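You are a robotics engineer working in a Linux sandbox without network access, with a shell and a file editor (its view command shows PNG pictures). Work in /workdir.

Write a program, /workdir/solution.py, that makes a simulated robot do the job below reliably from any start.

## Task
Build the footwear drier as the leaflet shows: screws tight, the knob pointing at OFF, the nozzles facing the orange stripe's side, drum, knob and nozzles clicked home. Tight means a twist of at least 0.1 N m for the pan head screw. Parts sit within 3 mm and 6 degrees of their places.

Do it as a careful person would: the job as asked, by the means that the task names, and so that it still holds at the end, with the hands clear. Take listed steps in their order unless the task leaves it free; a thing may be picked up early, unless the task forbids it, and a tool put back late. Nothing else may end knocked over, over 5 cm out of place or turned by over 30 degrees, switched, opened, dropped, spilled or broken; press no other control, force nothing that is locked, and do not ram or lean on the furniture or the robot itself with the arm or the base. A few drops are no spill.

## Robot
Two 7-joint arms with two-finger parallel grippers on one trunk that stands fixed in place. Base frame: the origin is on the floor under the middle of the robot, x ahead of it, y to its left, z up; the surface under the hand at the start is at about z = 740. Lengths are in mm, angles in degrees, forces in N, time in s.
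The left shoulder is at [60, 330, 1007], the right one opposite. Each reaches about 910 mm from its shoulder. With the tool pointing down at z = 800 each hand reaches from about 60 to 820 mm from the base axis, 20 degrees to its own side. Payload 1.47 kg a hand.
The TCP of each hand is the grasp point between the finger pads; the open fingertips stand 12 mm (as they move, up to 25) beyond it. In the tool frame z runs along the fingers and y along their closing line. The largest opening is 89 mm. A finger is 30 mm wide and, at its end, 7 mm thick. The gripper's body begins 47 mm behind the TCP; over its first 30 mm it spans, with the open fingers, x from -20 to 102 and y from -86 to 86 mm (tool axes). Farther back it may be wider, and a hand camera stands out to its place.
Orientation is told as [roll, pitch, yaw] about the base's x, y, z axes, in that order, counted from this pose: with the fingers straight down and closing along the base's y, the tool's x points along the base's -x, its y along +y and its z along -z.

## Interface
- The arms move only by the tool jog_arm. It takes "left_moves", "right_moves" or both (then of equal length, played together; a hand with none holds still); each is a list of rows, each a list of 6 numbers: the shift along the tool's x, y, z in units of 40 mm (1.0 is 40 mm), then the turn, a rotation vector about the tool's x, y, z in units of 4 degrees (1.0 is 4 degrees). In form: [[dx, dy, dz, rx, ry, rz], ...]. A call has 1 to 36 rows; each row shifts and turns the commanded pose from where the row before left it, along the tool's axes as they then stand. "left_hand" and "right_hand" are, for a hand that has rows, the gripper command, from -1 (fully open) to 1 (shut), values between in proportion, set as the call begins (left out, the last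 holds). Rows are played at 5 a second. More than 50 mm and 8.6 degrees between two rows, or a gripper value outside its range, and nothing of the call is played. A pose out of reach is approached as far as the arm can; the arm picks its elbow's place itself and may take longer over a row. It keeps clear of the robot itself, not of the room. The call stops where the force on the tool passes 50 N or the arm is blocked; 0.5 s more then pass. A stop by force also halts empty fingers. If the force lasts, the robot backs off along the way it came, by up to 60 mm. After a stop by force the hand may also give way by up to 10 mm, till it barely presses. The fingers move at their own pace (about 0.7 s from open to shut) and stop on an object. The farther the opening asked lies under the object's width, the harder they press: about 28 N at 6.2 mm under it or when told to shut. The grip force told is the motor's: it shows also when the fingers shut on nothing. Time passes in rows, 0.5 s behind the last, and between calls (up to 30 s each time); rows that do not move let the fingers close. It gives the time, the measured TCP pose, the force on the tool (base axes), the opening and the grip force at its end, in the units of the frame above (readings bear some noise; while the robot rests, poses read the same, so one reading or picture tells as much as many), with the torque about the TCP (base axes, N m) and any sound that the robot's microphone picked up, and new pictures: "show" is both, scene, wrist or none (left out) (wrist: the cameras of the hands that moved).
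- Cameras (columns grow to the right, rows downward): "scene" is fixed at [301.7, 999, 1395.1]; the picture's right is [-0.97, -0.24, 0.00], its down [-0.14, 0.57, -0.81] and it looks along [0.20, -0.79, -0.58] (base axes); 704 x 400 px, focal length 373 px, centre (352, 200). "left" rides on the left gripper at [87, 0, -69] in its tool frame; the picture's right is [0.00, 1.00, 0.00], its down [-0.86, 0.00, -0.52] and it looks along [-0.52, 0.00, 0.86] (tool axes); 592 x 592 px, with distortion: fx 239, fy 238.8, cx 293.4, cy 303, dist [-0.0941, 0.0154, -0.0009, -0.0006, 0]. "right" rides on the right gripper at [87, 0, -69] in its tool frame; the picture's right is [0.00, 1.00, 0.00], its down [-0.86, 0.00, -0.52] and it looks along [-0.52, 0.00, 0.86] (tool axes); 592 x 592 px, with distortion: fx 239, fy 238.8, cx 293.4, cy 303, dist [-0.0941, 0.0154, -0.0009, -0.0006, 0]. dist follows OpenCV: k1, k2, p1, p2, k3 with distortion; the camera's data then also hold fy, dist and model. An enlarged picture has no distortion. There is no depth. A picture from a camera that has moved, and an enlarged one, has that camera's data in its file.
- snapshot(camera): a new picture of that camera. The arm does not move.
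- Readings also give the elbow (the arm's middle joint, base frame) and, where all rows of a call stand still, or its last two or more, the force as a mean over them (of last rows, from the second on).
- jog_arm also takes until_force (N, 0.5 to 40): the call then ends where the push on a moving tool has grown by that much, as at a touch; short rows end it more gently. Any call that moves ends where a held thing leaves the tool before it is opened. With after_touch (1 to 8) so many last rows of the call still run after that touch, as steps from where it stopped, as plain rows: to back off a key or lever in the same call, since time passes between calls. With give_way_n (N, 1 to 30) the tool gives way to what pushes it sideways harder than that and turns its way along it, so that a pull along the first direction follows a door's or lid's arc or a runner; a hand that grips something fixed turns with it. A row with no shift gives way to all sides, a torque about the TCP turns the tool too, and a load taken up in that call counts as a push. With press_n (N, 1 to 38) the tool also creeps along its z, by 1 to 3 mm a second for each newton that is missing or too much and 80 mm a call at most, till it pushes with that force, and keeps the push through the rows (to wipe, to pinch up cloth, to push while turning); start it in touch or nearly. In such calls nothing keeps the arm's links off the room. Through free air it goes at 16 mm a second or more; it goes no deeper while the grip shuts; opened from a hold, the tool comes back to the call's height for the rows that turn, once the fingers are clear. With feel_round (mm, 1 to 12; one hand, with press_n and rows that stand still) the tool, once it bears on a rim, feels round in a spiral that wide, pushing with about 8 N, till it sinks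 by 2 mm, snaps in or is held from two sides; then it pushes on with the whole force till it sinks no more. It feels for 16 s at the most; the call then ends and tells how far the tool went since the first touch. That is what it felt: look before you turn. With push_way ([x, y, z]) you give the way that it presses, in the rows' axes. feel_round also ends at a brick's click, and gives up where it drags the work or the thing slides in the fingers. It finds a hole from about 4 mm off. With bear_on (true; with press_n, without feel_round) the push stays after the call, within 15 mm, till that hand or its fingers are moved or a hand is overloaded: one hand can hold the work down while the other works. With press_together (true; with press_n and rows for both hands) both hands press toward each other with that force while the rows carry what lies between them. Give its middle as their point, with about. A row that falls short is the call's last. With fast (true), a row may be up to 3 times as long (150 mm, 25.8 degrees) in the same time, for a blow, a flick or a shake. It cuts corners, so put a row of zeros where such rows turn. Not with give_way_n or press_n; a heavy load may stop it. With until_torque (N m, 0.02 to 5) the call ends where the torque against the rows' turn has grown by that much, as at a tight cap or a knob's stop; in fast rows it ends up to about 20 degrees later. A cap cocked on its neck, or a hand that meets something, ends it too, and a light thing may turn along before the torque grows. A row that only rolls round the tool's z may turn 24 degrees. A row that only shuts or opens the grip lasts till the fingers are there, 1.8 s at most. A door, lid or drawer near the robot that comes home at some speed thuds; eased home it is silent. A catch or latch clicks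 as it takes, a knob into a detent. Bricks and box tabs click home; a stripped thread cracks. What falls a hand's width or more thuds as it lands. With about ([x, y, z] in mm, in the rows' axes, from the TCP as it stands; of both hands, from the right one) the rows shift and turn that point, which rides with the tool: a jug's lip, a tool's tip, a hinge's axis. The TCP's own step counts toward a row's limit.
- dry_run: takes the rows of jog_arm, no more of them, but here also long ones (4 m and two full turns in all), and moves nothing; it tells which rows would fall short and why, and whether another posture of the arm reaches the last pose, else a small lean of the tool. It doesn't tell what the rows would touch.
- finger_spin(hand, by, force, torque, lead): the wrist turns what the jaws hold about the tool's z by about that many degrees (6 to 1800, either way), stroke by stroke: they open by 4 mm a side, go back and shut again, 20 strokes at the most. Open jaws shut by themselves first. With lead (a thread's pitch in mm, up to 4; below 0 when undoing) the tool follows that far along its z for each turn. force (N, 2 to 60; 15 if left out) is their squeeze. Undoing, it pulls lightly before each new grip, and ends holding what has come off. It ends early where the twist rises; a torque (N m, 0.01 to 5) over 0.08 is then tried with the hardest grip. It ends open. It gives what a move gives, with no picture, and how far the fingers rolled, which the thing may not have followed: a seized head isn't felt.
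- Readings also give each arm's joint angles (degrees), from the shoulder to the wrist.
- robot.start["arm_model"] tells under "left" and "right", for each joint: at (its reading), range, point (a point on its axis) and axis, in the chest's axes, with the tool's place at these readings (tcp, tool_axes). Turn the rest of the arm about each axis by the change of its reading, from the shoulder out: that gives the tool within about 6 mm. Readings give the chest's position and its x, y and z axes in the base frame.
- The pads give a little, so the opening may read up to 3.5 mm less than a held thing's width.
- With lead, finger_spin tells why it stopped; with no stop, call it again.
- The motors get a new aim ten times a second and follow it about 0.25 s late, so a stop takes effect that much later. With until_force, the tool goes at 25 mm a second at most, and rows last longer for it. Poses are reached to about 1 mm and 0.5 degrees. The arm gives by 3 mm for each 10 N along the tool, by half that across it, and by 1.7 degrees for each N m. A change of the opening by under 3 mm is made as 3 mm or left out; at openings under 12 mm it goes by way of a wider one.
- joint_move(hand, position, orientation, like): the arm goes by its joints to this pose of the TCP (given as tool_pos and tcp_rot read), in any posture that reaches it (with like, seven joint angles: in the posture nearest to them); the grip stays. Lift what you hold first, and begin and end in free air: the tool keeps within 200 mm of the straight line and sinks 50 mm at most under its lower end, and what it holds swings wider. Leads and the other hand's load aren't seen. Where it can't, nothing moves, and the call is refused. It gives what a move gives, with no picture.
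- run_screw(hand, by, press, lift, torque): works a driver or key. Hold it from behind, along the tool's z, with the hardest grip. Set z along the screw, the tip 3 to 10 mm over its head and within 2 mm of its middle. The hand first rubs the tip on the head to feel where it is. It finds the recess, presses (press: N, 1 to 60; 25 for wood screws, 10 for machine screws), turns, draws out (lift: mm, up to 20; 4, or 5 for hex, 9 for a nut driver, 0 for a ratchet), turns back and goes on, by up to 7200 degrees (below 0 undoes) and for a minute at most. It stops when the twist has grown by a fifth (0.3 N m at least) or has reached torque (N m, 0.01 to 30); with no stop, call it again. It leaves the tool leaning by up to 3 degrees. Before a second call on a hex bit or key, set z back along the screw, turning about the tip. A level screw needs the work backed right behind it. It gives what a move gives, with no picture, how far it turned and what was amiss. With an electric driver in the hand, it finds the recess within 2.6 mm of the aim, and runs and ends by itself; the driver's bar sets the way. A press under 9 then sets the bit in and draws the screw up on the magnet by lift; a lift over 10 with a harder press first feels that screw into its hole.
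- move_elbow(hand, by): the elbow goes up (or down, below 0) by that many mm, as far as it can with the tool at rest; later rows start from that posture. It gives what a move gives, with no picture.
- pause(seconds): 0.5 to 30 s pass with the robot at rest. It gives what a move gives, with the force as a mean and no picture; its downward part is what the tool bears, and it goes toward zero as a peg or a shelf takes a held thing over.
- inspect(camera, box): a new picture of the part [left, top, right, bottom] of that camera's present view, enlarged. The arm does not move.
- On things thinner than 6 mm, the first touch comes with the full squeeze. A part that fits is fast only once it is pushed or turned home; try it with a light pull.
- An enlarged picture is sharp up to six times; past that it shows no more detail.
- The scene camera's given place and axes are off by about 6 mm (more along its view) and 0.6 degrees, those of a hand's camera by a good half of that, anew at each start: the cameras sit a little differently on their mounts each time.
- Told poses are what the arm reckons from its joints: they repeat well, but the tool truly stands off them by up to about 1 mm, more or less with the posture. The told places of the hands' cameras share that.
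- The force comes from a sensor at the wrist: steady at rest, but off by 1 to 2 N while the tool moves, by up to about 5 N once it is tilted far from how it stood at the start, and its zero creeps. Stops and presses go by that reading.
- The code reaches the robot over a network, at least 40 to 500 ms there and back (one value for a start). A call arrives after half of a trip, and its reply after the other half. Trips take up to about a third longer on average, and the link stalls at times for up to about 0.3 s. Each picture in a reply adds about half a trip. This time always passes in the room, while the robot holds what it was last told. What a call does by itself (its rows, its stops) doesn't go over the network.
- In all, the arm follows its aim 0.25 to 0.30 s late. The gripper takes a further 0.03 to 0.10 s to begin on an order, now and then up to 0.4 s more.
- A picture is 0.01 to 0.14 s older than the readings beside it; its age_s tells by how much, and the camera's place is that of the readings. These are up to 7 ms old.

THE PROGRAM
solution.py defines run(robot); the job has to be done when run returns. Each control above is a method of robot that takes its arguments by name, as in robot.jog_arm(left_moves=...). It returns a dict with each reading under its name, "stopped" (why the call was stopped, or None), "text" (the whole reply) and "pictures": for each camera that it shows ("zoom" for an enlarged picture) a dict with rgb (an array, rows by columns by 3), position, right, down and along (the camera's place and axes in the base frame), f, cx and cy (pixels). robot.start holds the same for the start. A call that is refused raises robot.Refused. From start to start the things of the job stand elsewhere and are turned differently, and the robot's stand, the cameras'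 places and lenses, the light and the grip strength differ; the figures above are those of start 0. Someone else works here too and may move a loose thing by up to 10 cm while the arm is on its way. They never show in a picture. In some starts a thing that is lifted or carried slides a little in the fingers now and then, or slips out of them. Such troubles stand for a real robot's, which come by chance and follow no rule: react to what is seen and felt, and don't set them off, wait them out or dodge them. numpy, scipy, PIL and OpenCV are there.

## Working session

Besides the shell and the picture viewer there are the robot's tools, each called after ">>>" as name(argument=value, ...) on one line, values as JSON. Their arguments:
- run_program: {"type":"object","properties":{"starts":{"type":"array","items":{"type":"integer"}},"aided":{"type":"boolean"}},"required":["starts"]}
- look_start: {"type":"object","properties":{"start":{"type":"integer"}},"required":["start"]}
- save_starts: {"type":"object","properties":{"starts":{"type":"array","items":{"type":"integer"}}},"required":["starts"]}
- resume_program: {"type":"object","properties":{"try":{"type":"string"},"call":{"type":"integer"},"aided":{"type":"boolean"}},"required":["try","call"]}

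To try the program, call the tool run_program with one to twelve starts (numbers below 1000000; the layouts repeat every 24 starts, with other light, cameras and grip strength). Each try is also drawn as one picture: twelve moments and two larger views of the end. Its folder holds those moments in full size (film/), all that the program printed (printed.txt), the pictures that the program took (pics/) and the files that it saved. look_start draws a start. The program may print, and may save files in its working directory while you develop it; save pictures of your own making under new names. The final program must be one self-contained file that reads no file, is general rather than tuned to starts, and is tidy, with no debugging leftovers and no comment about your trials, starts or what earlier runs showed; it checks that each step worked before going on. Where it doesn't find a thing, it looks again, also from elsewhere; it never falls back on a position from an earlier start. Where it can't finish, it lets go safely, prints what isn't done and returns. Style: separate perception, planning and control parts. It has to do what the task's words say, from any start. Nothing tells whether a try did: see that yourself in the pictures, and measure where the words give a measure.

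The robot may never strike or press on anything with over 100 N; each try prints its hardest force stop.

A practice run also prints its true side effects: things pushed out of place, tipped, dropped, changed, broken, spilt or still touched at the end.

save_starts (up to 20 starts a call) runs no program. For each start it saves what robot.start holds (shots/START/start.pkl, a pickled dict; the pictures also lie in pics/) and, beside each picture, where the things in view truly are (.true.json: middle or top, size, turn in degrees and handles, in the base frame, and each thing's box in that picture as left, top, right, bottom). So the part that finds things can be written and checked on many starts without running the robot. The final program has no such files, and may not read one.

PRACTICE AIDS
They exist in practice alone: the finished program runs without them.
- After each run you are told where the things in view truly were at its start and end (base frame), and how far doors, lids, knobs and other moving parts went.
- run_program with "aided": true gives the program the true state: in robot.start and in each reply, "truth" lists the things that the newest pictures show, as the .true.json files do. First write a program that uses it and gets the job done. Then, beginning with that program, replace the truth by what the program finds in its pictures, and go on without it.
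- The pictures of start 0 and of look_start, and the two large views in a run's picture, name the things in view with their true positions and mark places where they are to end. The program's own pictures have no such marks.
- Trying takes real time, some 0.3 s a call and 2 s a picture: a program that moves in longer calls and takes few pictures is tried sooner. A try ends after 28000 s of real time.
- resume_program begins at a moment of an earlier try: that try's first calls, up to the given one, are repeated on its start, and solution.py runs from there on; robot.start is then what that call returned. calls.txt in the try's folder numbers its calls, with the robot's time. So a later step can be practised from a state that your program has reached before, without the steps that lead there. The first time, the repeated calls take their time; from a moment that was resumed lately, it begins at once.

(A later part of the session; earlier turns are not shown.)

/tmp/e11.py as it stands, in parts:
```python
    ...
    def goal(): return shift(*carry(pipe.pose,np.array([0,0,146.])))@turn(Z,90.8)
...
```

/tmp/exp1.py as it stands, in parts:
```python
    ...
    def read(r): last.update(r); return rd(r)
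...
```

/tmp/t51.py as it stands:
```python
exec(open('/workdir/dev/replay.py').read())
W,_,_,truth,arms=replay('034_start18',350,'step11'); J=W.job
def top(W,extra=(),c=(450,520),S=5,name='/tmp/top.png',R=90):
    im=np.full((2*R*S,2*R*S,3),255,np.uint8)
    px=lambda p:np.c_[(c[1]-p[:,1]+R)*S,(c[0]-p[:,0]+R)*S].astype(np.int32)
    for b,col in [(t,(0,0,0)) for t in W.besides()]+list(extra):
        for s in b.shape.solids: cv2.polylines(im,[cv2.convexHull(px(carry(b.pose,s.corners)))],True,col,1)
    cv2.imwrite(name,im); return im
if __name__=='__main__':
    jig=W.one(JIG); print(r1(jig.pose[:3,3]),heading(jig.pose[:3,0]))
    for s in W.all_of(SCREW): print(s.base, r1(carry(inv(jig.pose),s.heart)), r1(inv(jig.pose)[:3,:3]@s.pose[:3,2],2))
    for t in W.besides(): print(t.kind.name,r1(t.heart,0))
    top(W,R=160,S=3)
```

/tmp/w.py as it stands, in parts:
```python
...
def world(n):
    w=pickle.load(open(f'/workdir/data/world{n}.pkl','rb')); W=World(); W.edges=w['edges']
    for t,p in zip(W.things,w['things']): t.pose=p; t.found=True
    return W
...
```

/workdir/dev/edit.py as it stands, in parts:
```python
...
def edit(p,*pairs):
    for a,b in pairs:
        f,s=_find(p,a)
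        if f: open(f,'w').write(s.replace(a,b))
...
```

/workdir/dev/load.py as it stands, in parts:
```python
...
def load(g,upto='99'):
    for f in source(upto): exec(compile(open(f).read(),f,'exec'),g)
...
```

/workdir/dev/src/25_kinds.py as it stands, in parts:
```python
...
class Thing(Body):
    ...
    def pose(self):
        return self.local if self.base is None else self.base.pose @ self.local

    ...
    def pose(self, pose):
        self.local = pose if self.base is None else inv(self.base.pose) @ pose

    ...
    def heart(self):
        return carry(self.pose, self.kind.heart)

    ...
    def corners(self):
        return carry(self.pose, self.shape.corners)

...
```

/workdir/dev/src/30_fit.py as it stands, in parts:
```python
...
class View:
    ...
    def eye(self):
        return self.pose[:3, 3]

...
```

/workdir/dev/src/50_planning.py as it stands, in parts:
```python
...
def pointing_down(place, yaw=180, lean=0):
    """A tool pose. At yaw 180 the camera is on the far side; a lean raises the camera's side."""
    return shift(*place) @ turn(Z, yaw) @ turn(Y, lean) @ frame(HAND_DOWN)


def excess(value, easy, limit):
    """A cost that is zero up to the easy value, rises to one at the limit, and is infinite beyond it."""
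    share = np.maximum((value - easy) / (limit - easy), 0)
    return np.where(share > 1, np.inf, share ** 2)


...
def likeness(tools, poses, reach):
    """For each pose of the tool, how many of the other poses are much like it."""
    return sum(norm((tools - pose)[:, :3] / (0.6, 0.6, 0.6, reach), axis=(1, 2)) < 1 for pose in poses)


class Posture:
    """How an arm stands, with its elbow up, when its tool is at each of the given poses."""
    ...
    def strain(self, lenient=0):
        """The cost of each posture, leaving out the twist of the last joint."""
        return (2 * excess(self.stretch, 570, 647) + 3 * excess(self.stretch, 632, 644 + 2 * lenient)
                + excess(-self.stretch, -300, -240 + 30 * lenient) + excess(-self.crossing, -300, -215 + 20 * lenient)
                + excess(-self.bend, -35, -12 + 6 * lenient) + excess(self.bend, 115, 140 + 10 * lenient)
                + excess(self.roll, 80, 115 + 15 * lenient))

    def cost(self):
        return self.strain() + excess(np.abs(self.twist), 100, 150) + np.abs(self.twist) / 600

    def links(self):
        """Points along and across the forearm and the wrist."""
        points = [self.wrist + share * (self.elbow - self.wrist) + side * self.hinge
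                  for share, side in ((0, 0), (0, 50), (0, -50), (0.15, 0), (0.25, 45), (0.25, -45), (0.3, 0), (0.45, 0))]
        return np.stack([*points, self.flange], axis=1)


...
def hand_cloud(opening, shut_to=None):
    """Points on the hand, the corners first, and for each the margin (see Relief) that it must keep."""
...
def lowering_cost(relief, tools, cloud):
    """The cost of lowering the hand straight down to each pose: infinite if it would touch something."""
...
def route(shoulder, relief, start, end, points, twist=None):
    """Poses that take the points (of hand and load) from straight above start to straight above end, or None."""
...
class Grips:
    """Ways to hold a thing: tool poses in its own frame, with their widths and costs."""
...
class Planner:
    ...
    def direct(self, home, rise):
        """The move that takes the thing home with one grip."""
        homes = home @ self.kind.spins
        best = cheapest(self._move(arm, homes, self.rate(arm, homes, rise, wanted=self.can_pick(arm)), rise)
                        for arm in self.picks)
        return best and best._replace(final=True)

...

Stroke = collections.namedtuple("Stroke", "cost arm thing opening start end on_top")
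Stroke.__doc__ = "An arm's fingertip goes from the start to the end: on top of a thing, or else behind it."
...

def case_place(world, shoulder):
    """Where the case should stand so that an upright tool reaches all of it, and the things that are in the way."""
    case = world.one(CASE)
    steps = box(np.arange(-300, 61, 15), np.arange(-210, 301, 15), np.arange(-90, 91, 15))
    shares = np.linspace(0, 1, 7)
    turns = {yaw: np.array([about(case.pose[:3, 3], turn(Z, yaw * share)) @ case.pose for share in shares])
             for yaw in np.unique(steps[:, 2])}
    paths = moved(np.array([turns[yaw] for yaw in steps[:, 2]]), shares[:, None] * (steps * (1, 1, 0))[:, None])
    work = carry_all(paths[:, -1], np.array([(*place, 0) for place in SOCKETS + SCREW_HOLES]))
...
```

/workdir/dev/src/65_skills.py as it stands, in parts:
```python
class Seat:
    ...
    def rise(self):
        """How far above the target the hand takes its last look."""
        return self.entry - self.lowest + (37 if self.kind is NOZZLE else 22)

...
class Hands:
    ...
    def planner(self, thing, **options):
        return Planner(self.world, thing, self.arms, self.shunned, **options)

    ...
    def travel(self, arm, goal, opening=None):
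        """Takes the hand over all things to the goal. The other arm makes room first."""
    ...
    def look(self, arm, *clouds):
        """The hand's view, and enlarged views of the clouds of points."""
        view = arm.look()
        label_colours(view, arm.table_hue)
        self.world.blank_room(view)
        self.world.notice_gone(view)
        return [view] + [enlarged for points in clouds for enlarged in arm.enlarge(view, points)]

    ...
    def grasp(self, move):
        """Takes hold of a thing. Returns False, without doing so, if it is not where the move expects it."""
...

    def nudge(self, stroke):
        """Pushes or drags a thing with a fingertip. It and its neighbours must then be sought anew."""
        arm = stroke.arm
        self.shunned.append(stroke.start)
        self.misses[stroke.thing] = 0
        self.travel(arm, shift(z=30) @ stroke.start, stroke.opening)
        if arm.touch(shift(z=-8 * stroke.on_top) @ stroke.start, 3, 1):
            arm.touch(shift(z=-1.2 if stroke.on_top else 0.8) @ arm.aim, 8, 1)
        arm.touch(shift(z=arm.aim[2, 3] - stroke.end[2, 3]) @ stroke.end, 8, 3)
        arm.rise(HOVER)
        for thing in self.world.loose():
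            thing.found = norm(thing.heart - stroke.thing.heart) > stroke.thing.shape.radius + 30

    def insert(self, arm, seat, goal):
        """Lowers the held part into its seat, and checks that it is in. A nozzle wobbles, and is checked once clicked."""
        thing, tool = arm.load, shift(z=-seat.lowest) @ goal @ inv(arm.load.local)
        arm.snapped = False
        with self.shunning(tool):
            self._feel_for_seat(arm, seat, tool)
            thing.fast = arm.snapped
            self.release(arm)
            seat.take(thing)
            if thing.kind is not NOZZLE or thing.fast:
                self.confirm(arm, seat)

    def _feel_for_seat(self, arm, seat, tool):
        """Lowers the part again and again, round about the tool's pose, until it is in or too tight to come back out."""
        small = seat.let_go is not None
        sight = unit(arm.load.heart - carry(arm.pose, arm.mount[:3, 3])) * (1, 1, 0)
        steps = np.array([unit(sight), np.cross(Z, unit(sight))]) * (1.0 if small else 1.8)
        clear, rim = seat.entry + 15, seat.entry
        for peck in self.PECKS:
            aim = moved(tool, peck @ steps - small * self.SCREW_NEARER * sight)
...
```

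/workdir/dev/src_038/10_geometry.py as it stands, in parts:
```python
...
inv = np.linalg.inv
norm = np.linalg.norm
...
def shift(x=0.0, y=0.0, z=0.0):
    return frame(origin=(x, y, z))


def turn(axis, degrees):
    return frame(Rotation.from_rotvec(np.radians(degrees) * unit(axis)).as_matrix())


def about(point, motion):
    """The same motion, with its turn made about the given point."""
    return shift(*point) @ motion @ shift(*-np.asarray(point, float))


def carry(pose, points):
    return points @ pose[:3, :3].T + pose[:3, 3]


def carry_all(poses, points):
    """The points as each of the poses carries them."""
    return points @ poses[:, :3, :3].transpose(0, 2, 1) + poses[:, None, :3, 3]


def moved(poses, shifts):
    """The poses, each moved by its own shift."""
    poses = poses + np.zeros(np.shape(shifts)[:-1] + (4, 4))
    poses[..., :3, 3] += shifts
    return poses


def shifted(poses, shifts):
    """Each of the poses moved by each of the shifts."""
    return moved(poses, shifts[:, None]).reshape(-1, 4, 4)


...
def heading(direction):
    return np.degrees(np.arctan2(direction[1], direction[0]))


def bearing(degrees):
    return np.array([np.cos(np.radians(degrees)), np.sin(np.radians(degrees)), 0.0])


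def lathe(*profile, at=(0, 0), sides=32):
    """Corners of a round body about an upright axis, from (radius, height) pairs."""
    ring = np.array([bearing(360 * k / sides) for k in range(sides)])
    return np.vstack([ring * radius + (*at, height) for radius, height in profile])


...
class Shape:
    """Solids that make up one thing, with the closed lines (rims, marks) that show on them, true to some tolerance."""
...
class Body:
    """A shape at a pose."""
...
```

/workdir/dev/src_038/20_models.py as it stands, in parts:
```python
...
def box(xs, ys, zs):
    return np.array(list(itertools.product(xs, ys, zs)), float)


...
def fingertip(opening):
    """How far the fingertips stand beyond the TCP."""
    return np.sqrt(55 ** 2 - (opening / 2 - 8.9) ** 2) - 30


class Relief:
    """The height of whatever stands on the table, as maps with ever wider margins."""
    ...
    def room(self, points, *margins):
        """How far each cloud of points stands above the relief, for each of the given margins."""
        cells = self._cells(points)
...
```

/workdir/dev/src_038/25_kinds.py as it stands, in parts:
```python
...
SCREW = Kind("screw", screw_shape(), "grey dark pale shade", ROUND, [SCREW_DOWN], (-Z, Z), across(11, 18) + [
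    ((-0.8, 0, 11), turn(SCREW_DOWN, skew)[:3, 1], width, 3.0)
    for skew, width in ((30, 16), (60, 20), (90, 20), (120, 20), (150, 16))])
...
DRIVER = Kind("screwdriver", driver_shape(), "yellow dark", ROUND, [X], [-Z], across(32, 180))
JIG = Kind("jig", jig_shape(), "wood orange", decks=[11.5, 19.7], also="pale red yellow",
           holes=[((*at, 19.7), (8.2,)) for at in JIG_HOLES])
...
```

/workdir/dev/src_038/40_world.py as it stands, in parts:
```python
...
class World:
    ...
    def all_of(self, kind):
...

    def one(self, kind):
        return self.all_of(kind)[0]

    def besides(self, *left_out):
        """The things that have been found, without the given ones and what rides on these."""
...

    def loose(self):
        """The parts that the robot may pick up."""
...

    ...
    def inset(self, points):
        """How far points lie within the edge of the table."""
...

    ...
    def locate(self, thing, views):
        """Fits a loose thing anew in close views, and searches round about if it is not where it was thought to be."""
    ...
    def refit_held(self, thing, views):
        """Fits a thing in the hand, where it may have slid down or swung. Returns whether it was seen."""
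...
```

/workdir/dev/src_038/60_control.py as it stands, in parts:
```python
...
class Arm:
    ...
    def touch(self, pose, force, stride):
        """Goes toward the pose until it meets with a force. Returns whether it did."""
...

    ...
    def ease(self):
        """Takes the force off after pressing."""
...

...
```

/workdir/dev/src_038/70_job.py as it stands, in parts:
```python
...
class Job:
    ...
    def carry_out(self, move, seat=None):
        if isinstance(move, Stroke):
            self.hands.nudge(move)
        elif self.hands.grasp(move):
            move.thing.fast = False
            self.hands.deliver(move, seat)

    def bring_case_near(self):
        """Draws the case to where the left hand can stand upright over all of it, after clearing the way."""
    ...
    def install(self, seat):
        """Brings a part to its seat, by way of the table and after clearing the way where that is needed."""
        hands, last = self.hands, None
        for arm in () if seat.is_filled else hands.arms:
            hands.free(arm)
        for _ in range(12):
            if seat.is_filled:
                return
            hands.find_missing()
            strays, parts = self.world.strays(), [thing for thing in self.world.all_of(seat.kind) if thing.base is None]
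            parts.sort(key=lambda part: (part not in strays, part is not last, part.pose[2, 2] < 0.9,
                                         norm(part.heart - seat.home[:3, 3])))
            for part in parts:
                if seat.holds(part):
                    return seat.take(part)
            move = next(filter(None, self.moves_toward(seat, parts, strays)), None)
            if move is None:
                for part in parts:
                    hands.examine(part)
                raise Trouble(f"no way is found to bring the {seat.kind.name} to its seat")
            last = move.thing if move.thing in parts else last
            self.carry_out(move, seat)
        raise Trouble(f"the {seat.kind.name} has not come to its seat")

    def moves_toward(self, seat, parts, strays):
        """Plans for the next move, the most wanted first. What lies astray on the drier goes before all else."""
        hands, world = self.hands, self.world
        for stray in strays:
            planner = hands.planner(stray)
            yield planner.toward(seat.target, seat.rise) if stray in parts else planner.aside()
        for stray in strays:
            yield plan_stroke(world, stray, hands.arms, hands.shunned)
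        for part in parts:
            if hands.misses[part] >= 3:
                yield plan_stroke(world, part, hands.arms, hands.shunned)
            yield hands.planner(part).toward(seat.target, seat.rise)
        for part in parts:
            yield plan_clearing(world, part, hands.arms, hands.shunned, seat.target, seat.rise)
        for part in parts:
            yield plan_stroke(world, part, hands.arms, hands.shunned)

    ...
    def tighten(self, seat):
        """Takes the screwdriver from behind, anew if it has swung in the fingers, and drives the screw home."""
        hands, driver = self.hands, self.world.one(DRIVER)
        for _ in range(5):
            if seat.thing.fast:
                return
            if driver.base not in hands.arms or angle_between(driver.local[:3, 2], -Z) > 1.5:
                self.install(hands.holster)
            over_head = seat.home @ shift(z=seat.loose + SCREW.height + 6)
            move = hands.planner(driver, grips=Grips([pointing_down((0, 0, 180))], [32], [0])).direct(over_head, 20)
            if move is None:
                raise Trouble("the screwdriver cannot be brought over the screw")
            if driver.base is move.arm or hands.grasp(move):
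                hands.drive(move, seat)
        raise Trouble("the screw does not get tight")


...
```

View /tmp/v.png

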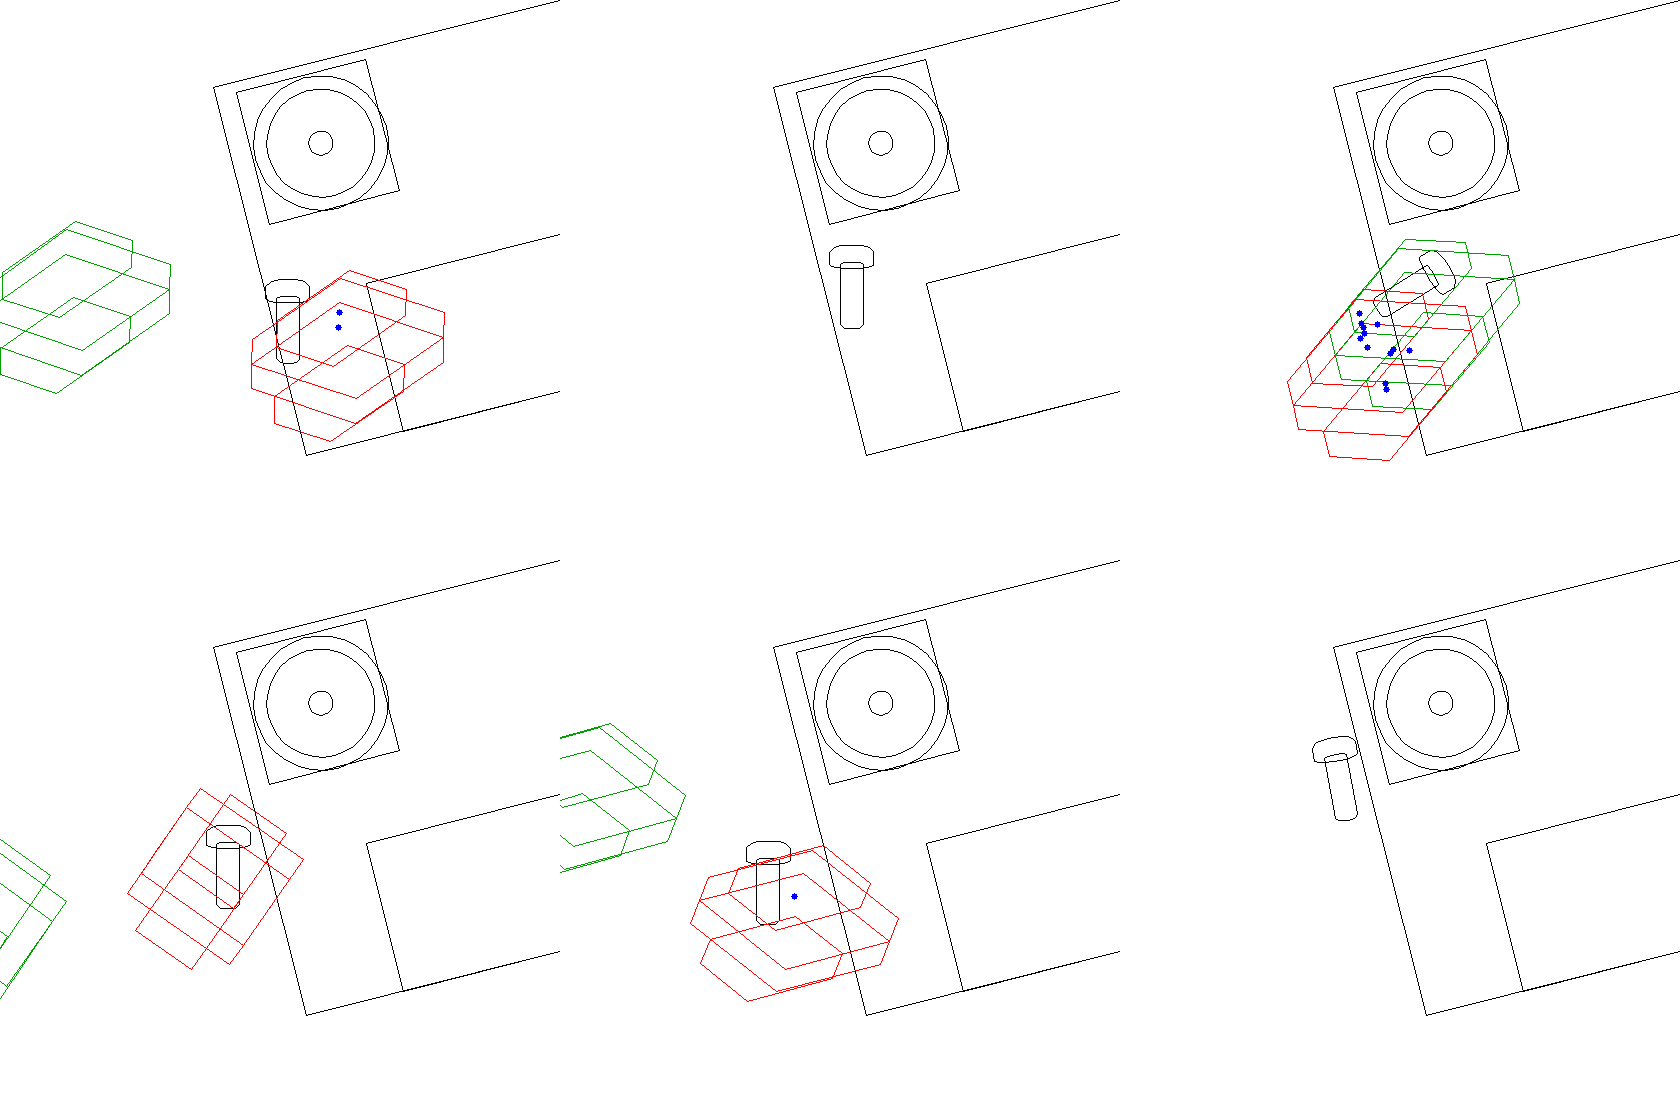

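```bash
cd /workdir; cat > /tmp/e4.py <<'E'
import sys; sys.path.insert(0,'/workdir/dev'); from edit import *
cut('50','Stroke = collections.namedtuple','def case_place','''Pusher = collections.namedtuple("Pusher", "opening cloud poses costs")
Pusher.__doc__ = "A hand at an opening, or with a tool, and the poses in which it pushes along x with its tip at the origin."
Stroke = collections.namedtuple("Stroke", "cost arm thing opening start end on_top")
Stroke.__doc__ = "An arm's fingertip or tool goes from the start to the end: on top of a thing, or else behind it."
Raking = collections.namedtuple("Raking", "thing fetch")
Raking.__doc__ = "A screw is worked out of a nook with the screwdriver, which the move fetches."


@functools.cache
def fingers_as_pusher(opening):
    """The hand pushes, upright or leaning, with the lowest spot of either fingertip, or of both if it is shut."""
    leans = [np.eye(4), *(turn(bearing(way), lean) for way in range(0, 360, 45) for lean in (15, 30, 42))]
    poses = np.array([lean @ pointing_down((0, 0, 0), yaw) for lean in leans for yaw in range(0, 360, 45)])
    tips = np.outer((1, -1), np.add(opening / 2, (1, 6))) if opening else [(-5, 5)]
    ends = np.array([carry_all(poses, box((-14, 14), tip, (fingertip(opening),))) for tip in tips])
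    low = ends[..., 2] < ends[..., 2].min((0, 2))[:, None] + 1
    poses = np.array([moved(poses[at], -ends[tip, at, low[tip, at]].mean(0)) for tip, at in np.argwhere(low.any(2))])
    return Pusher(opening, hand_cloud(opening), poses, 3 * (1 + poses[:, 2, 2]) + opening / 100)


def driver_as_pusher(arm):
    """The held screwdriver pushes upright, best with the camera ahead of it."""
    skin, (points, margins) = DRIVER.shape.skin, hand_cloud(round(arm.opening))
    blade = np.float32(carry(arm.load.local, np.vstack([skin[skin[:, 2] < 10], skin[:200]])))
    poses = np.array([turn(Z, yaw) @ inv(arm.load.local) for yaw in range(0, 360, 30)])
    return Pusher(None, (np.vstack([blade, points]), np.r_[np.zeros(len(blade), int), margins]), poses, -poses[:, 0, 0] / 2)


def stroke_starts(thing, relief, way, pusher):
    """Poses from which a stroke can go that way, how far each is behind the thing's heart, and their costs."""
    heights, (points, margins) = thing.skin()[:, 2], pusher.cloud
    steps, poses = np.linspace(0, thing.shape.radius + 20, 14), turn(Z, heading(way)) @ pusher.poses
    tools, backs = shifted(poses, thing.heart - np.outer(steps, way)), np.repeat(steps, len(poses))
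    lifts = np.concatenate([1 - relief.room(carry_all(part, points), margins)[0]
                            for part in np.array_split(np.float32(tools), len(steps))])
    tips = np.maximum(thing.heart[2] + lifts, heights.min() + 1)
    tools = moved(tools, np.outer(tips - thing.heart[2], Z))
    dragging = 4 + excess(tips - heights.max(), 3, 6) if pusher.opening == 0 else np.inf
    pushing = 4 * excess((tips - heights.min()) / np.ptp(heights), 0.3, 0.8) + backs / 100
    costs = np.where(backs == 0, dragging, pushing) + np.tile(pusher.costs, len(steps))
    costs[np.isfinite(costs)] += lowering_cost(relief, tools[np.isfinite(costs)], pusher.cloud)
    return tools, backs, costs


def plan_stroke(world, thing, arms, shunned):
    """A stroke that brings a thing, which no grip fits, to more open ground: a push from behind, or a drag from above."""
    driver, skin, strokes = arms[0].load, thing.skin()[:300], []
    around, everything = Relief(world.besides(thing, driver)), Relief(world.besides(driver))
    pushers = [driver_as_pusher(arms[0])] if driver else [fingers_as_pusher(0), fingers_as_pusher(30)]
    for way, pusher in itertools.product(map(bearing, range(0, 360, 20)), pushers):
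        tools, backs, costs = stroke_starts(thing, everything, way, pusher)
        costs += likeness(tools, shunned, 3 if driver else 30)
        run_up = np.maximum(backs - ((thing.heart - skin) @ way).max(), 0)
        for length in range(10, 61, 10):
            slid, ends = skin + length * way, moved(tools, np.outer(length + run_up, way))
            some = np.flatnonzero(np.isfinite(costs))
            if not len(some) or around.room(slid, 0)[0] < -3 or world.inset(slid).min() < 30:
                break
            costs[some] += lowering_cost(around, moved(ends[some], Z / 2), pusher.cloud) / 10
            crowded = np.mean(around.room(slid[:, None], Relief.WIDE)[0] < -20)
            for arm in arms:
                first, last = Posture(arm.shoulder, tools[some]), Posture(arm.shoulder, ends[some])
                totals = costs[some] + 3 * crowded - length / 30 + first.cost() + last.strain()
                totals[around.room(first.links(), Relief.FOREARM)[0] < 0] = np.inf
                best = some[totals.argmin()]
                strokes.append(Stroke(totals.min(), arm, thing, pusher.opening, tools[best], ends[best], backs[best] == 0))
    points = np.vstack([pusher.cloud[0][::3] for pusher in pushers])
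    for stroke in sorted((stroke for stroke in strokes if stroke.cost < np.inf), key=lambda stroke: stroke.cost):
        if route(stroke.arm.shoulder, everything, stroke.arm.parking, stroke.start, points) is not None:
            return stroke
    return None


''')
cut('65','    def nudge(self, stroke):','    def insert(self','''    def nudge(self, stroke):
        """Pushes or drags a thing. It and its neighbours must then be sought anew."""
        arm = stroke.arm
        self.shunned.append(stroke.start)
        self.misses[stroke.thing] = 0
        self.travel(arm, shift(z=25) @ stroke.start, stroke.opening)
        if arm.touch(shift(z=-8 * stroke.on_top) @ stroke.start, 3, 1):
            arm.touch(shift(z=-1.2 if stroke.on_top else 0.8) @ arm.aim, 8, 1)
        arm.touch(shift(z=arm.aim[2, 3] - stroke.end[2, 3]) @ stroke.end, 8, 3)
        arm.rise(15, stride=5)
        for thing in self.world.loose():
            thing.found = norm(thing.heart - stroke.thing.heart) > stroke.thing.shape.radius + 30

    def rake(self, screw, fetch):
        """Pushes a screw along with the tip of the held screwdriver, till the fingers could take it with ease."""
        arm, driver = fetch.arm, fetch.thing
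        self.travel(arm, fetch.goal @ fetch.grip)
        seen = self.world.refit_held(driver, self.look(arm, carry(driver.pose, np.outer((-20, 40), Z))))
        for _ in range(10):
            stroke = seen and screw.found and plan_stroke(self.world, screw, [arm], self.shunned)
            if not stroke:
                return
            self.nudge(stroke)
            views = self.look(arm, np.array([screw.heart, driver.pose[:3, 3]]))
            seen, held = self.world.refit_held(driver, views), driver.local
            self.world.locate(screw, views)
            driver.pose = self.holster.home
            ease, driver.local = min(costs.min() for costs in self.planner(screw).picks.values()), held
            if ease < 3:
                return

''')
edit('70',('''        if isinstance(move, Stroke):
            self.hands.nudge(move)
''','''        if isinstance(move, Stroke):
            self.hands.nudge(move)
        elif isinstance(move, Raking):
            if self.hands.grasp(move.fetch):
                self.hands.rake(*move)
                self.install(self.hands.holster)
'''),
('''        for stray in strays:
            yield plan_stroke(world, stray, hands.arms, hands.shunned)
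''','''        yield from map(self.dislodging, strays)
'''),
('''                yield plan_stroke(world, part, hands.arms, hands.shunned)
            yield hands''','''                yield self.dislodging(part)
            yield hands'''),
('''        for part in parts:
            yield plan_stroke(world, part, hands.arms, hands.shunned)
''','''        yield from map(self.dislodging, parts)

    def dislodging(self, thing):
        """A plan to push a thing out of where it cannot be gripped: a screw with the screwdriver, else with the fingers."""
        fetch = thing.kind is SCREW and self.driver_to(shift(*thing.heart + 20 * Z))
        return Raking(thing, fetch) if fetch else plan_stroke(self.world, thing, self.hands.arms, self.hands.shunned)

    def driver_to(self, pose):
        """The move that brings the screwdriver to a pose, held from behind."""
        grips = Grips([pointing_down((0, 0, 180))], [32], [0])
        return self.hands.planner(self.world.one(DRIVER), grips=grips).direct(pose, 20)
'''),
('''            over_head = seat.home @ shift(z=seat.loose + SCREW.height + 6)
            move = hands.planner(driver, grips=Grips([pointing_down((0, 0, 180))], [32], [0])).direct(over_head, 20)
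''','''            move = self.driver_to(seat.home @ shift(z=seat.loose + SCREW.height + 6))
'''))
E
python3 /tmp/e4.py; awk 'length>125{print FILENAME":"FNR": "length}' dev/src/*; cat > /tmp/t54.py <<'E'
exec(open('/tmp/t51.py').read().split("if __name__")[0])
H=J.hands
jig=W.one(JIG); s=[x for x in W.all_of(SCREW) if x.base is None][0]; drv=W.one(DRIVER); p0=s.pose.copy()
h=carry(p0,SCREW.heart); ims=[]
def at(x,y,z,yaw):
    p=about(h,turn(Z,yaw-heading(p0[:3,2])))@p0; return shift(z=z)@moved(p,np.r_[x,y,0]-carry(p,SCREW.shape.centre)*(1,1,0))
r=J.dislodging(s); print(type(r).__name__, r.fetch.cost, r1((r.fetch.goal@r.fetch.grip)[:3,3]))
a=arms[0]; a.pose=a.aim=r.fetch.goal@r.fetch.grip; a.opening=31; a.load=drv; drv.base=a; drv.local=inv(r.fetch.grip)
for p in (p0,at(428,542,0,heading(p0[:3,2])),at(428,542,0,302),at(423,558,-11.5,0),at(437,518,0,104),at(445,560,-11.5,10)):
    s.pose=p; t=time.time(); k=plan_stroke(W,s,[a],[])
    if k is None: print('none'); ims.append(top(W,c=(430,545),R=70,S=4)); continue
    low=carry(k.start,drv.local[:3,3])
    print('c%.1f'%k.cost,'top',k.on_top,'low %.1f'%(low[2]-s.corners()[:,2].min()),r1(k.end[:3,3]-k.start[:3,3],0),'cam',r1(k.start[:3,0]),'%.1fs'%(time.time()-t))
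    f=Shape(DRIVER.shape.solids[:1]); drv.found=False
    ims.append(top(W,[(Body(f,k.start@drv.local),(0,0,255)),(Body(f,k.end@drv.local),(0,160,0))],c=(430,545),R=70,S=4)); drv.found=True
cv2.imwrite('/tmp/v.png',np.vstack([np.hstack(ims[:3]),np.hstack(ims[3:])]))
E
python3 /tmp/t54.py
```

```text
Raking 0.00452000731175126 [422.0, 543.0, 956.6]
c-2.0 top False low 1.1 [31.0, 53.0, 0.0] cam [0.5, 0.9, 0.0] 0.4s
c-2.0 top False low 1.1 [12.0, 66.0, 0.0] cam [0.2, 1.0, 0.0] 0.3s
c-1.9 top False low 1.1 [-33.0, 57.0, 0.0] cam [0.0, 1.0, 0.0] 0.3s
c-1.3 top False low 2.7 [46.0, 39.0, 0.0] cam [0.8, 0.6, 0.0] 0.3s
c-0.8 top False low 5.7 [-10.0, 59.0, 0.0] cam [0.3, 0.9, 0.0] 0.2s
c-1.0 top False low 4.6 [30.0, 52.0, 0.0] cam [0.0, 1.0, 0.0] 0.2s
```

View /tmp/v.png

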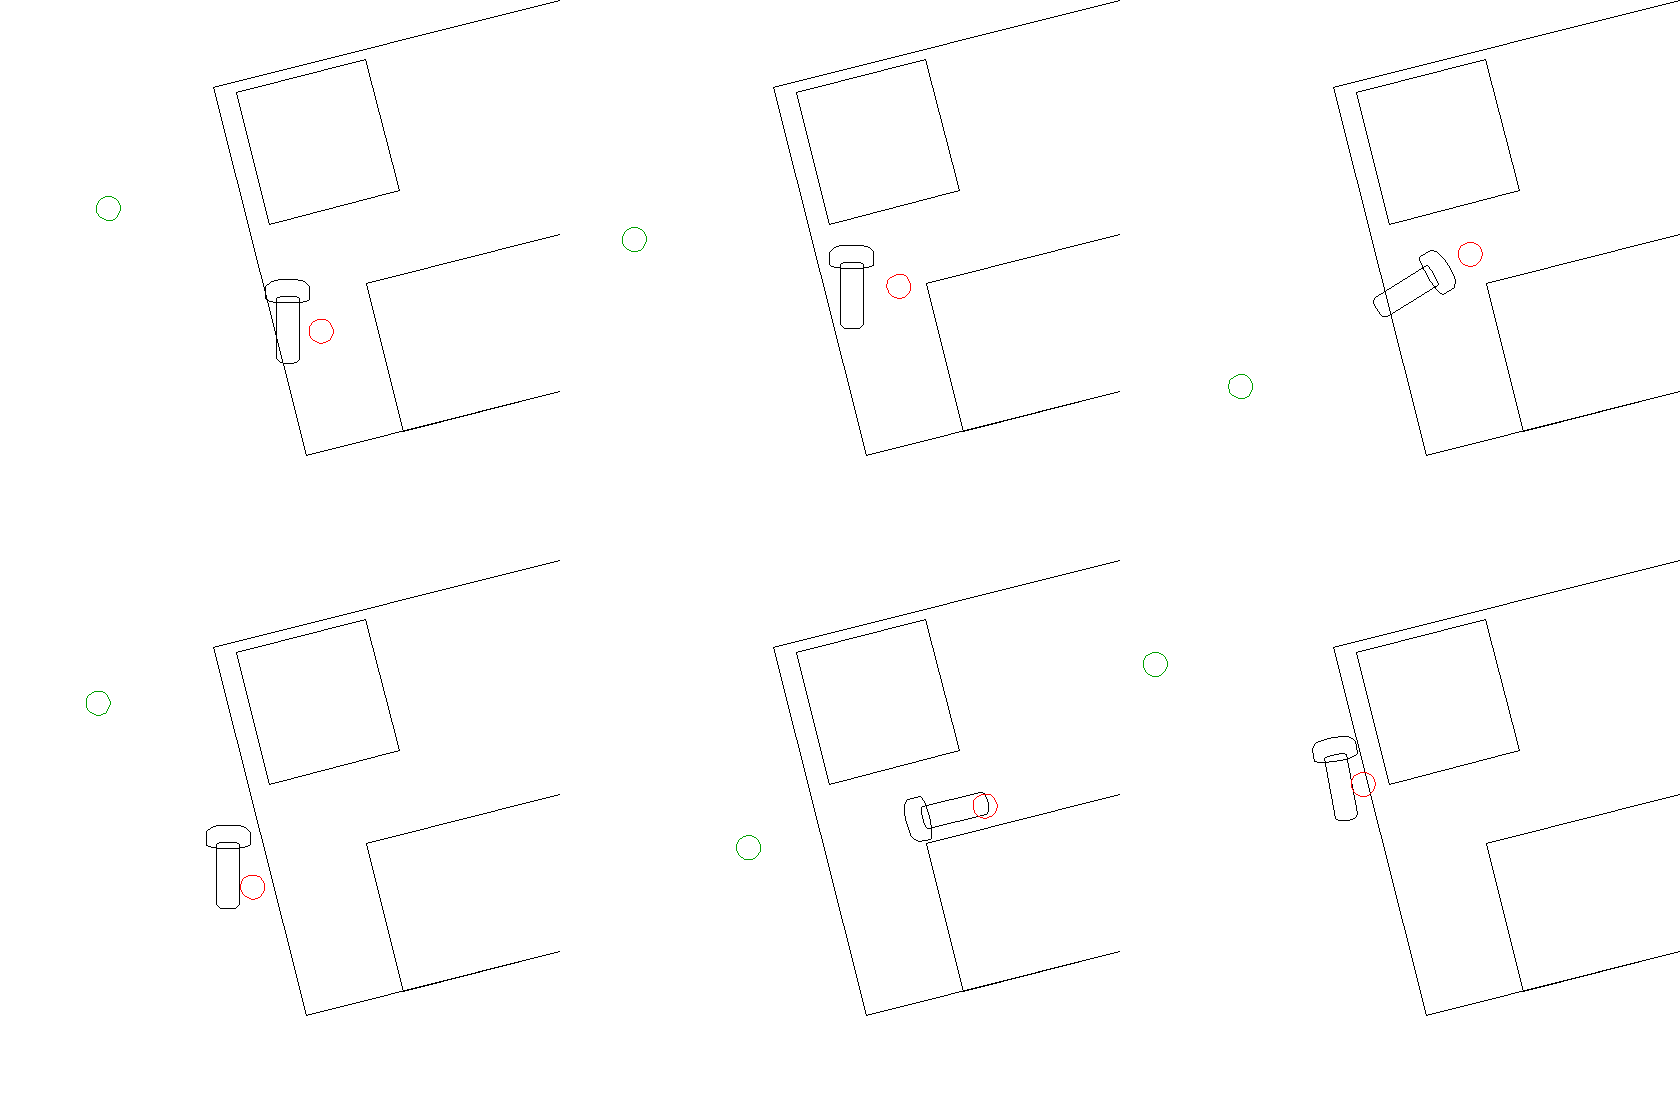

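```bash
cd /workdir; sed -n 140,290p dev/src/10_geometry.py
```

```text
    """Points spread over straight lines, and the index of each point's line."""
    counts = np.maximum(1, np.round(norm(ends - starts, axis=1) / spacing)).astype(int)
    line = np.repeat(np.arange(len(starts)), counts)
    share = (np.arange(counts.sum()) - (np.cumsum(counts) - counts)[line] + 0.5) / counts[line]
    return starts[line] + share[:, None] * (ends - starts)[line], line


class Solid:
    """A convex body, which may have a convex cavity. Sharp ones show their creases."""

    def __init__(self, corners, cavity=None, sharp=True):
        self.hull = ConvexHull(corners)
        self.corners = corners[self.hull.vertices]
        self.planes = np.unique(np.round(self.hull.equations, 5), axis=0)
        self.sharp = sharp
        self.cavity = None if cavity is None else Solid(cavity)
        self.centre = (corners.min(0) + corners.max(0)) / 2
        self.radius = norm(corners - self.centre, axis=1).max()

    def distance(self, points):
        """How far points lie outside the body (a lower bound); below zero inside."""
        outside = (points @ self.planes[:, :3].T + self.planes[:, 3]).max(1)
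        return outside if self.cavity is None else np.maximum(outside, -self.cavity.distance(points))

    def _crossing(self, eye, points, grown):
        """The stretch of each ray from the eye (0) to a point (1) that lies within the convex hull."""
        first = self.planes[:, :3] @ eye + self.planes[:, 3] - grown
        slope = (points - eye) @ self.planes[:, :3].T
        slope[np.abs(slope) < 1e-9] = 1e-9
        at = -first / slope
        return np.where(slope < 0, at, 0).max(1), np.where(slope > 0, at, 9).min(1)

    def hides(self, eye, points, slack):
        """Which points the body hides from the eye; the last stretch (slack) of each ray does not count."""
        rays = points - eye
        lengths = norm(rays, axis=1)
        nearest = np.clip(rays @ (self.centre - eye) / lengths ** 2, 0, 1)
        close = np.flatnonzero(norm(eye + nearest[:, None] * rays - self.centre, axis=1) < self.radius)
        hidden = np.zeros(len(points), bool)
        if len(close):
            enter, leave = self._crossing(eye, points[close], -0.2)
            leave = np.minimum(leave, 1 - slack / lengths[close])
            hit = enter < leave
            if self.cavity is not None:
                free_from, free_to = self.cavity._crossing(eye, points[close], 0.2)
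                hit &= (enter < free_from) | (leave > free_to)
            hidden[close] = hit
        return hidden

    def edges(self, spacing):
        """Rows of: a point on an edge, the edge's direction, and the normals of the two faces that meet there."""
        hull = self.hull
        face, corner = np.nonzero(hull.neighbors > np.arange(len(hull.neighbors))[:, None])
        one, other = hull.equations[face, :3], hull.equations[hull.neighbors[face, corner], :3]
        starts = hull.points[hull.simplices[face, (corner + 1) % 3]]
        ends = hull.points[hull.simplices[face, (corner + 2) % 3]]
        real = (one * other).sum(1) < 0.99999
        points, line = along_lines(starts[real], ends[real], spacing)
        return np.c_[points, unit(ends - starts)[real][line], one[real][line], other[real][line]]

    def frame_points(self):
        return np.vstack([self.corners, self.edges(25)[:, :3]])

    def skin(self, spacing):
        """Points spread evenly over the surface."""
        pieces = []
        for a, b, c in self.hull.points[self.hull.simplices]:
            count = int(np.ceil(2 * max(norm(b - a), norm(c - a), norm(c - b)) / spacing))
            i, j = np.nonzero(np.add.outer(np.arange(count + 1), np.arange(count + 1)) <= count)
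            pieces.append(a + np.outer(i / count, b - a) + np.outer(j / count, c - a))
        points = np.vstack(pieces)
        points = points[np.unique(np.round(points / spacing), axis=0, return_index=True)[1]]
        if self.cavity is not None:
            points = np.vstack([points, self.cavity.skin(spacing)])
            points = points[self.distance(points) < 0.05]
        return points


class Shape:
    """Solids that make up one thing, with the closed lines (rims, marks) that show on them, true to some tolerance."""

    def __init__(self, solids, lines=(), spacing=2.0, tolerance=0.35):
        self.solids, self.spacing, self.tolerance = solids, spacing, tolerance
        self.corners = np.vstack([solid.corners for solid in solids] or lines)
        self.centre = (self.corners.min(0) + self.corners.max(0)) / 2
        self.radius = norm(self.corners - self.centre, axis=1).max()
        edges = [solid.edges(spacing) for solid in solids]
        creases = [solid.sharp & ((e[:, 6:9] * e[:, 9:]).sum(1) < 0.9) for solid, e in zip(solids, edges)]
        for loop in lines:
            ends = np.roll(loop, -1, axis=0)
            points, line = along_lines(loop, ends, spacing)
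            edges.append(np.c_[points, unit(ends - loop)[line], np.zeros((len(points), 6))])
            creases.append(np.ones(len(points), bool))
        self.edges, self.creases = np.vstack(edges), np.concatenate(creases)

    def skin(self):
        points = np.vstack([solid.skin(1.5 * self.spacing) for solid in self.solids])
        return np.random.default_rng(0).permutation(points[self.distance(points) > -0.3])

    def distance(self, points):
        return np.min([solid.distance(points) for solid in self.solids], axis=0)

    def outline(self, eye):
        """Points and directions of the edges that face the eye: creases and the silhouette."""
        toward = eye - self.edges[:, :3]
        one, other = (toward * self.edges[:, 6:9]).sum(1) >= 0, (toward * self.edges[:, 9:]).sum(1) >= 0
        shown = (one != other) | (self.creases & one)
        return self.edges[shown, :3], self.edges[shown, 3:6]


class Body:
    """A shape at a pose."""

    def __init__(self, shape, pose):
        self.shape, self.pose = shape, pose

    @property
    def centre(self):
        return carry(self.pose, self.shape.centre)

    def skin(self):
        return carry(self.pose, self.shape.skin)

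    def depth_of(self, points):
        """How deep the points lie in the body; below zero outside."""
        local = carry(inv(self.pose), points)
        depth = self.shape.radius - norm(local - self.shape.centre, axis=1)
        near = depth > -20
        depth[near] = -self.shape.distance(local[near])
        return depth

    def hides(self, eye, points, slack=1.5):
        back = inv(self.pose)
        eye, points = carry(back, eye), carry(back, points)
        rays = points - eye
        nearest = np.clip(rays @ (self.shape.centre - eye) / (rays * rays).sum(1), 0, 1)
        hidden = np.zeros(len(points), bool)
        close = np.flatnonzero(norm(eye + nearest[:, None] * rays - self.shape.centre, axis=1) < self.shape.radius)
        for solid in self.shape.solids:
            if not len(close):
                break
            hit = solid.hides(eye, points[close], slack)
            hidden[close[hit]] = True
            close = close[~hit]
        return hidden
```

```bash
cd /workdir; cat > /tmp/e5.py <<'E'
import sys; sys.path.insert(0,'/workdir/dev'); from edit import *
edit('50',('''    skin, (points, margins) = DRIVER.shape.skin, hand_cloud(round(arm.opening))
    blade = np.float32(carry(arm.load.local, np.vstack([skin[skin[:, 2] < 10], skin[:200]])))
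''','''    tip, (points, margins) = lathe((1.2, 0), (2.4, 2), (3.6, 4)), hand_cloud(round(arm.opening))
    blade = np.float32(carry(arm.load.local, np.vstack([tip, DRIVER.shape.skin[:200]])))
'''),
("pushing = 4 * excess((tips - heights.min()) / np.ptp(heights), 0.3, 0.8)","pushing = 6 * excess((tips - heights.min()) / np.ptp(heights), 0.1, 0.8)"),
("- length / 30 +","- length / 60 +"))
E
python3 /tmp/e5.py; sed -i 's/at(437,518,0,104)/at(439,520,0,104)/' /tmp/t54.py; python3 /tmp/t54.py; grep -n NUDGE runs/032_start12/log.txt runs/032_start15/log.txt runs/034_start14/log.txt runs/035_start17/log.txt | cut -c1-200; for r in 032_start12 032_start15 034_start14 035_start17; do grep -B12 -A12 NUDGE runs/$r/log.txt | grep -E "NUDGE|locate|STEP|GRASP" | cut -c1-180; echo; done
```

```text
Raking 0.00452000731175126 [422.0, 543.0, 956.6]
c-1.0 top False low 1.1 [32.0, 55.0, 0.0] cam [0.5, 0.9, 0.0] 0.4s
c-0.9 top False low 1.1 [12.0, 66.0, 0.0] cam [0.2, 1.0, 0.0] 0.3s
c-0.8 top False low 1.1 [-34.0, 59.0, 0.0] cam [-0.5, 0.9, 0.0] 0.3s
c0.8 top False low 4.7 [46.0, 39.0, 0.0] cam [0.8, 0.6, 0.0] 0.2s
c-0.7 top False low 1.1 [-34.0, 60.0, 0.0] cam [-0.5, 0.9, 0.0] 0.2s
c3.5 top False low 7.6 [30.0, 52.0, 0.0] cam [0.5, 0.9, 0.0] 0.2s
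runs/032_start12/log.txt:228: 670.5 #361 NUDGE screw l c0.1 [449.0, 785.0, 747.0] [457.0, 772.0, 779.0] [422.0, 833.0, 779.0]
runs/032_start15/log.txt:329: 946.9 #510 NUDGE screw l c0.1 [648.0, 556.0, 747.0] [641.0, 569.0, 779.0] [676.0, 509.0, 779.0]
runs/034_start14/log.txt:451:1468.6 #789 NUDGE screw l c0.5 [560.0, 665.0, 745.0] [563.0, 647.0, 770.0] [528.0, 707.0, 770.0]
runs/035_start17/log.txt:334: 950.3 #503 NUDGE screw l c-0.5 [624.0, 473.0, 747.0] [643.0, 466.0, 774.0] [577.0, 490.0, 774.0]
 670.5 #361 STEP 11 install screw cpu 76 rss 299
 670.5 #361 NUDGE screw l c0.1 [449.0, 785.0, 747.0] [457.0, 772.0, 779.0] [422.0, 833.0, 779.0]
 702.7 #372   locate screw 0.55 at [450.0, 787.0, 747.0] d[0.6, 1.7, -0.0, -0.0, -0.0, -0.0] ERR[-3.3, 3.8, 6.0] tilt 179/79 
 712.5 #376   locate screw 0.61 at [450.0, 785.0, 745.0] d[2.5, -3.5, -5.4, 7.9, -100.5, 0.3] ERR[-0.8, 0.3, 0.6] tilt 79/79 [3s]
 712.5 #376 GRASP screw l c12.3 w11 lean 3/0 tw -82/-78 [454.0, 780.0, 768.0]->[481.0, 805.0, 768.0] 
 719.5 #380   locate screw 0.66 at [449.0, 785.0, 744.0] d[-1.1, 0.1, -1.1, 1.5, 0.6, -0.0] ERR[-1.9, 0.4, -0.5] tilt 79/79 

 946.9 #510   locate screw 0.65 at [648.0, 556.0, 747.0] d[-0.8, 2.4, 5.5, -0.1, 100.8, -0.1] ERR[-1.5, 4.2, 6.0] tilt 179/79 
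 946.9 #510 NUDGE screw l c0.1 [648.0, 556.0, 747.0] [641.0, 569.0, 779.0] [676.0, 509.0, 779.0]
 973.6 #519   locate screw 0.65 at [649.0, 554.0, 745.0] d[2.2, -4.0, -5.5, -6.6, -100.5, -0.2] ERR[0.6, 0.2, 0.5] tilt 79/79 
 973.6 #519 GRASP screw l c11.6 w11 lean 2/0 tw -77/-81 [647.0, 559.0, 767.0]->[649.0, 557.0, 767.0] 
 980.8 #523   locate screw 0.62 at [647.0, 555.0, 745.0] d[-2.1, 0.9, -0.0, 6.2, -0.4, -0.0] ERR[-1.5, 1.1, 0.4] tilt 79/79 
 980.8 #523 GRASP screw l c11.7 w11 lean 3/0 tw -83/-82 [646.0, 561.0, 767.0]->[645.0, 561.0, 767.0] 
 985.5 #527   locate screw 0.65 at [647.0, 555.0, 744.0] d[0.1, 0.0, -1.0, 2.1, 4.7, 0.0] ERR[-1.4, 1.1, -0.6] tilt 84/79 

1468.6 #789 NUDGE screw l c0.5 [560.0, 665.0, 745.0] [563.0, 647.0, 770.0] [528.0, 707.0, 770.0]
1520.3 #801   locate screw 0.80 at [572.0, 662.0, 745.0] d[10.1, -0.5, -0.1, -62.1, -7.3, -0.2] ERR[-1.0, 1.7, 0.5] tilt 79/79 
1520.3 #801 GRASP screw l c14.5 w11 lean 0/0 tw 36/-69 [574.0, 668.0, 768.0]->[549.0, 721.0, 768.0] 
1535.5 #807   locate screw 0.80 at [572.0, 661.0, 745.0] d[0.3, -1.7, 0.0, 0.4, -0.0, -0.0] ERR[-0.8, -0.0, 0.5] tilt 79/79 

 950.3 #503   locate screw 0.72 at [624.0, 473.0, 747.0] d[-0.3, -1.4, 5.5, -0.1, 100.8, -0.1] ERR[-1.7, -0.9, 0.0] tilt 179/178 
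 950.3 #503 NUDGE screw l c-0.5 [624.0, 473.0, 747.0] [643.0, 466.0, 774.0] [577.0, 490.0, 774.0]
 978.1 #513   locate screw 0.82 at [602.0, 480.0, 745.0] d[-25.0, 7.2, -5.5, -1.1, 100.8, 0.1] ERR[-0.7, 0.3, 0.5] tilt 79/79 
 978.1 #513 GRASP screw l c11.1 w11 lean 0/0 tw -30/-106 [596.0, 481.0, 768.0]->[672.0, 522.0, 768.0] 
 983.7 #517   locate screw 0.77 at [602.0, 480.0, 745.0] d[-0.2, 0.0, -0.0, -0.1, -0.0, 0.0] ERR[-0.9, 0.3, 0.5] tilt 79/79 
```

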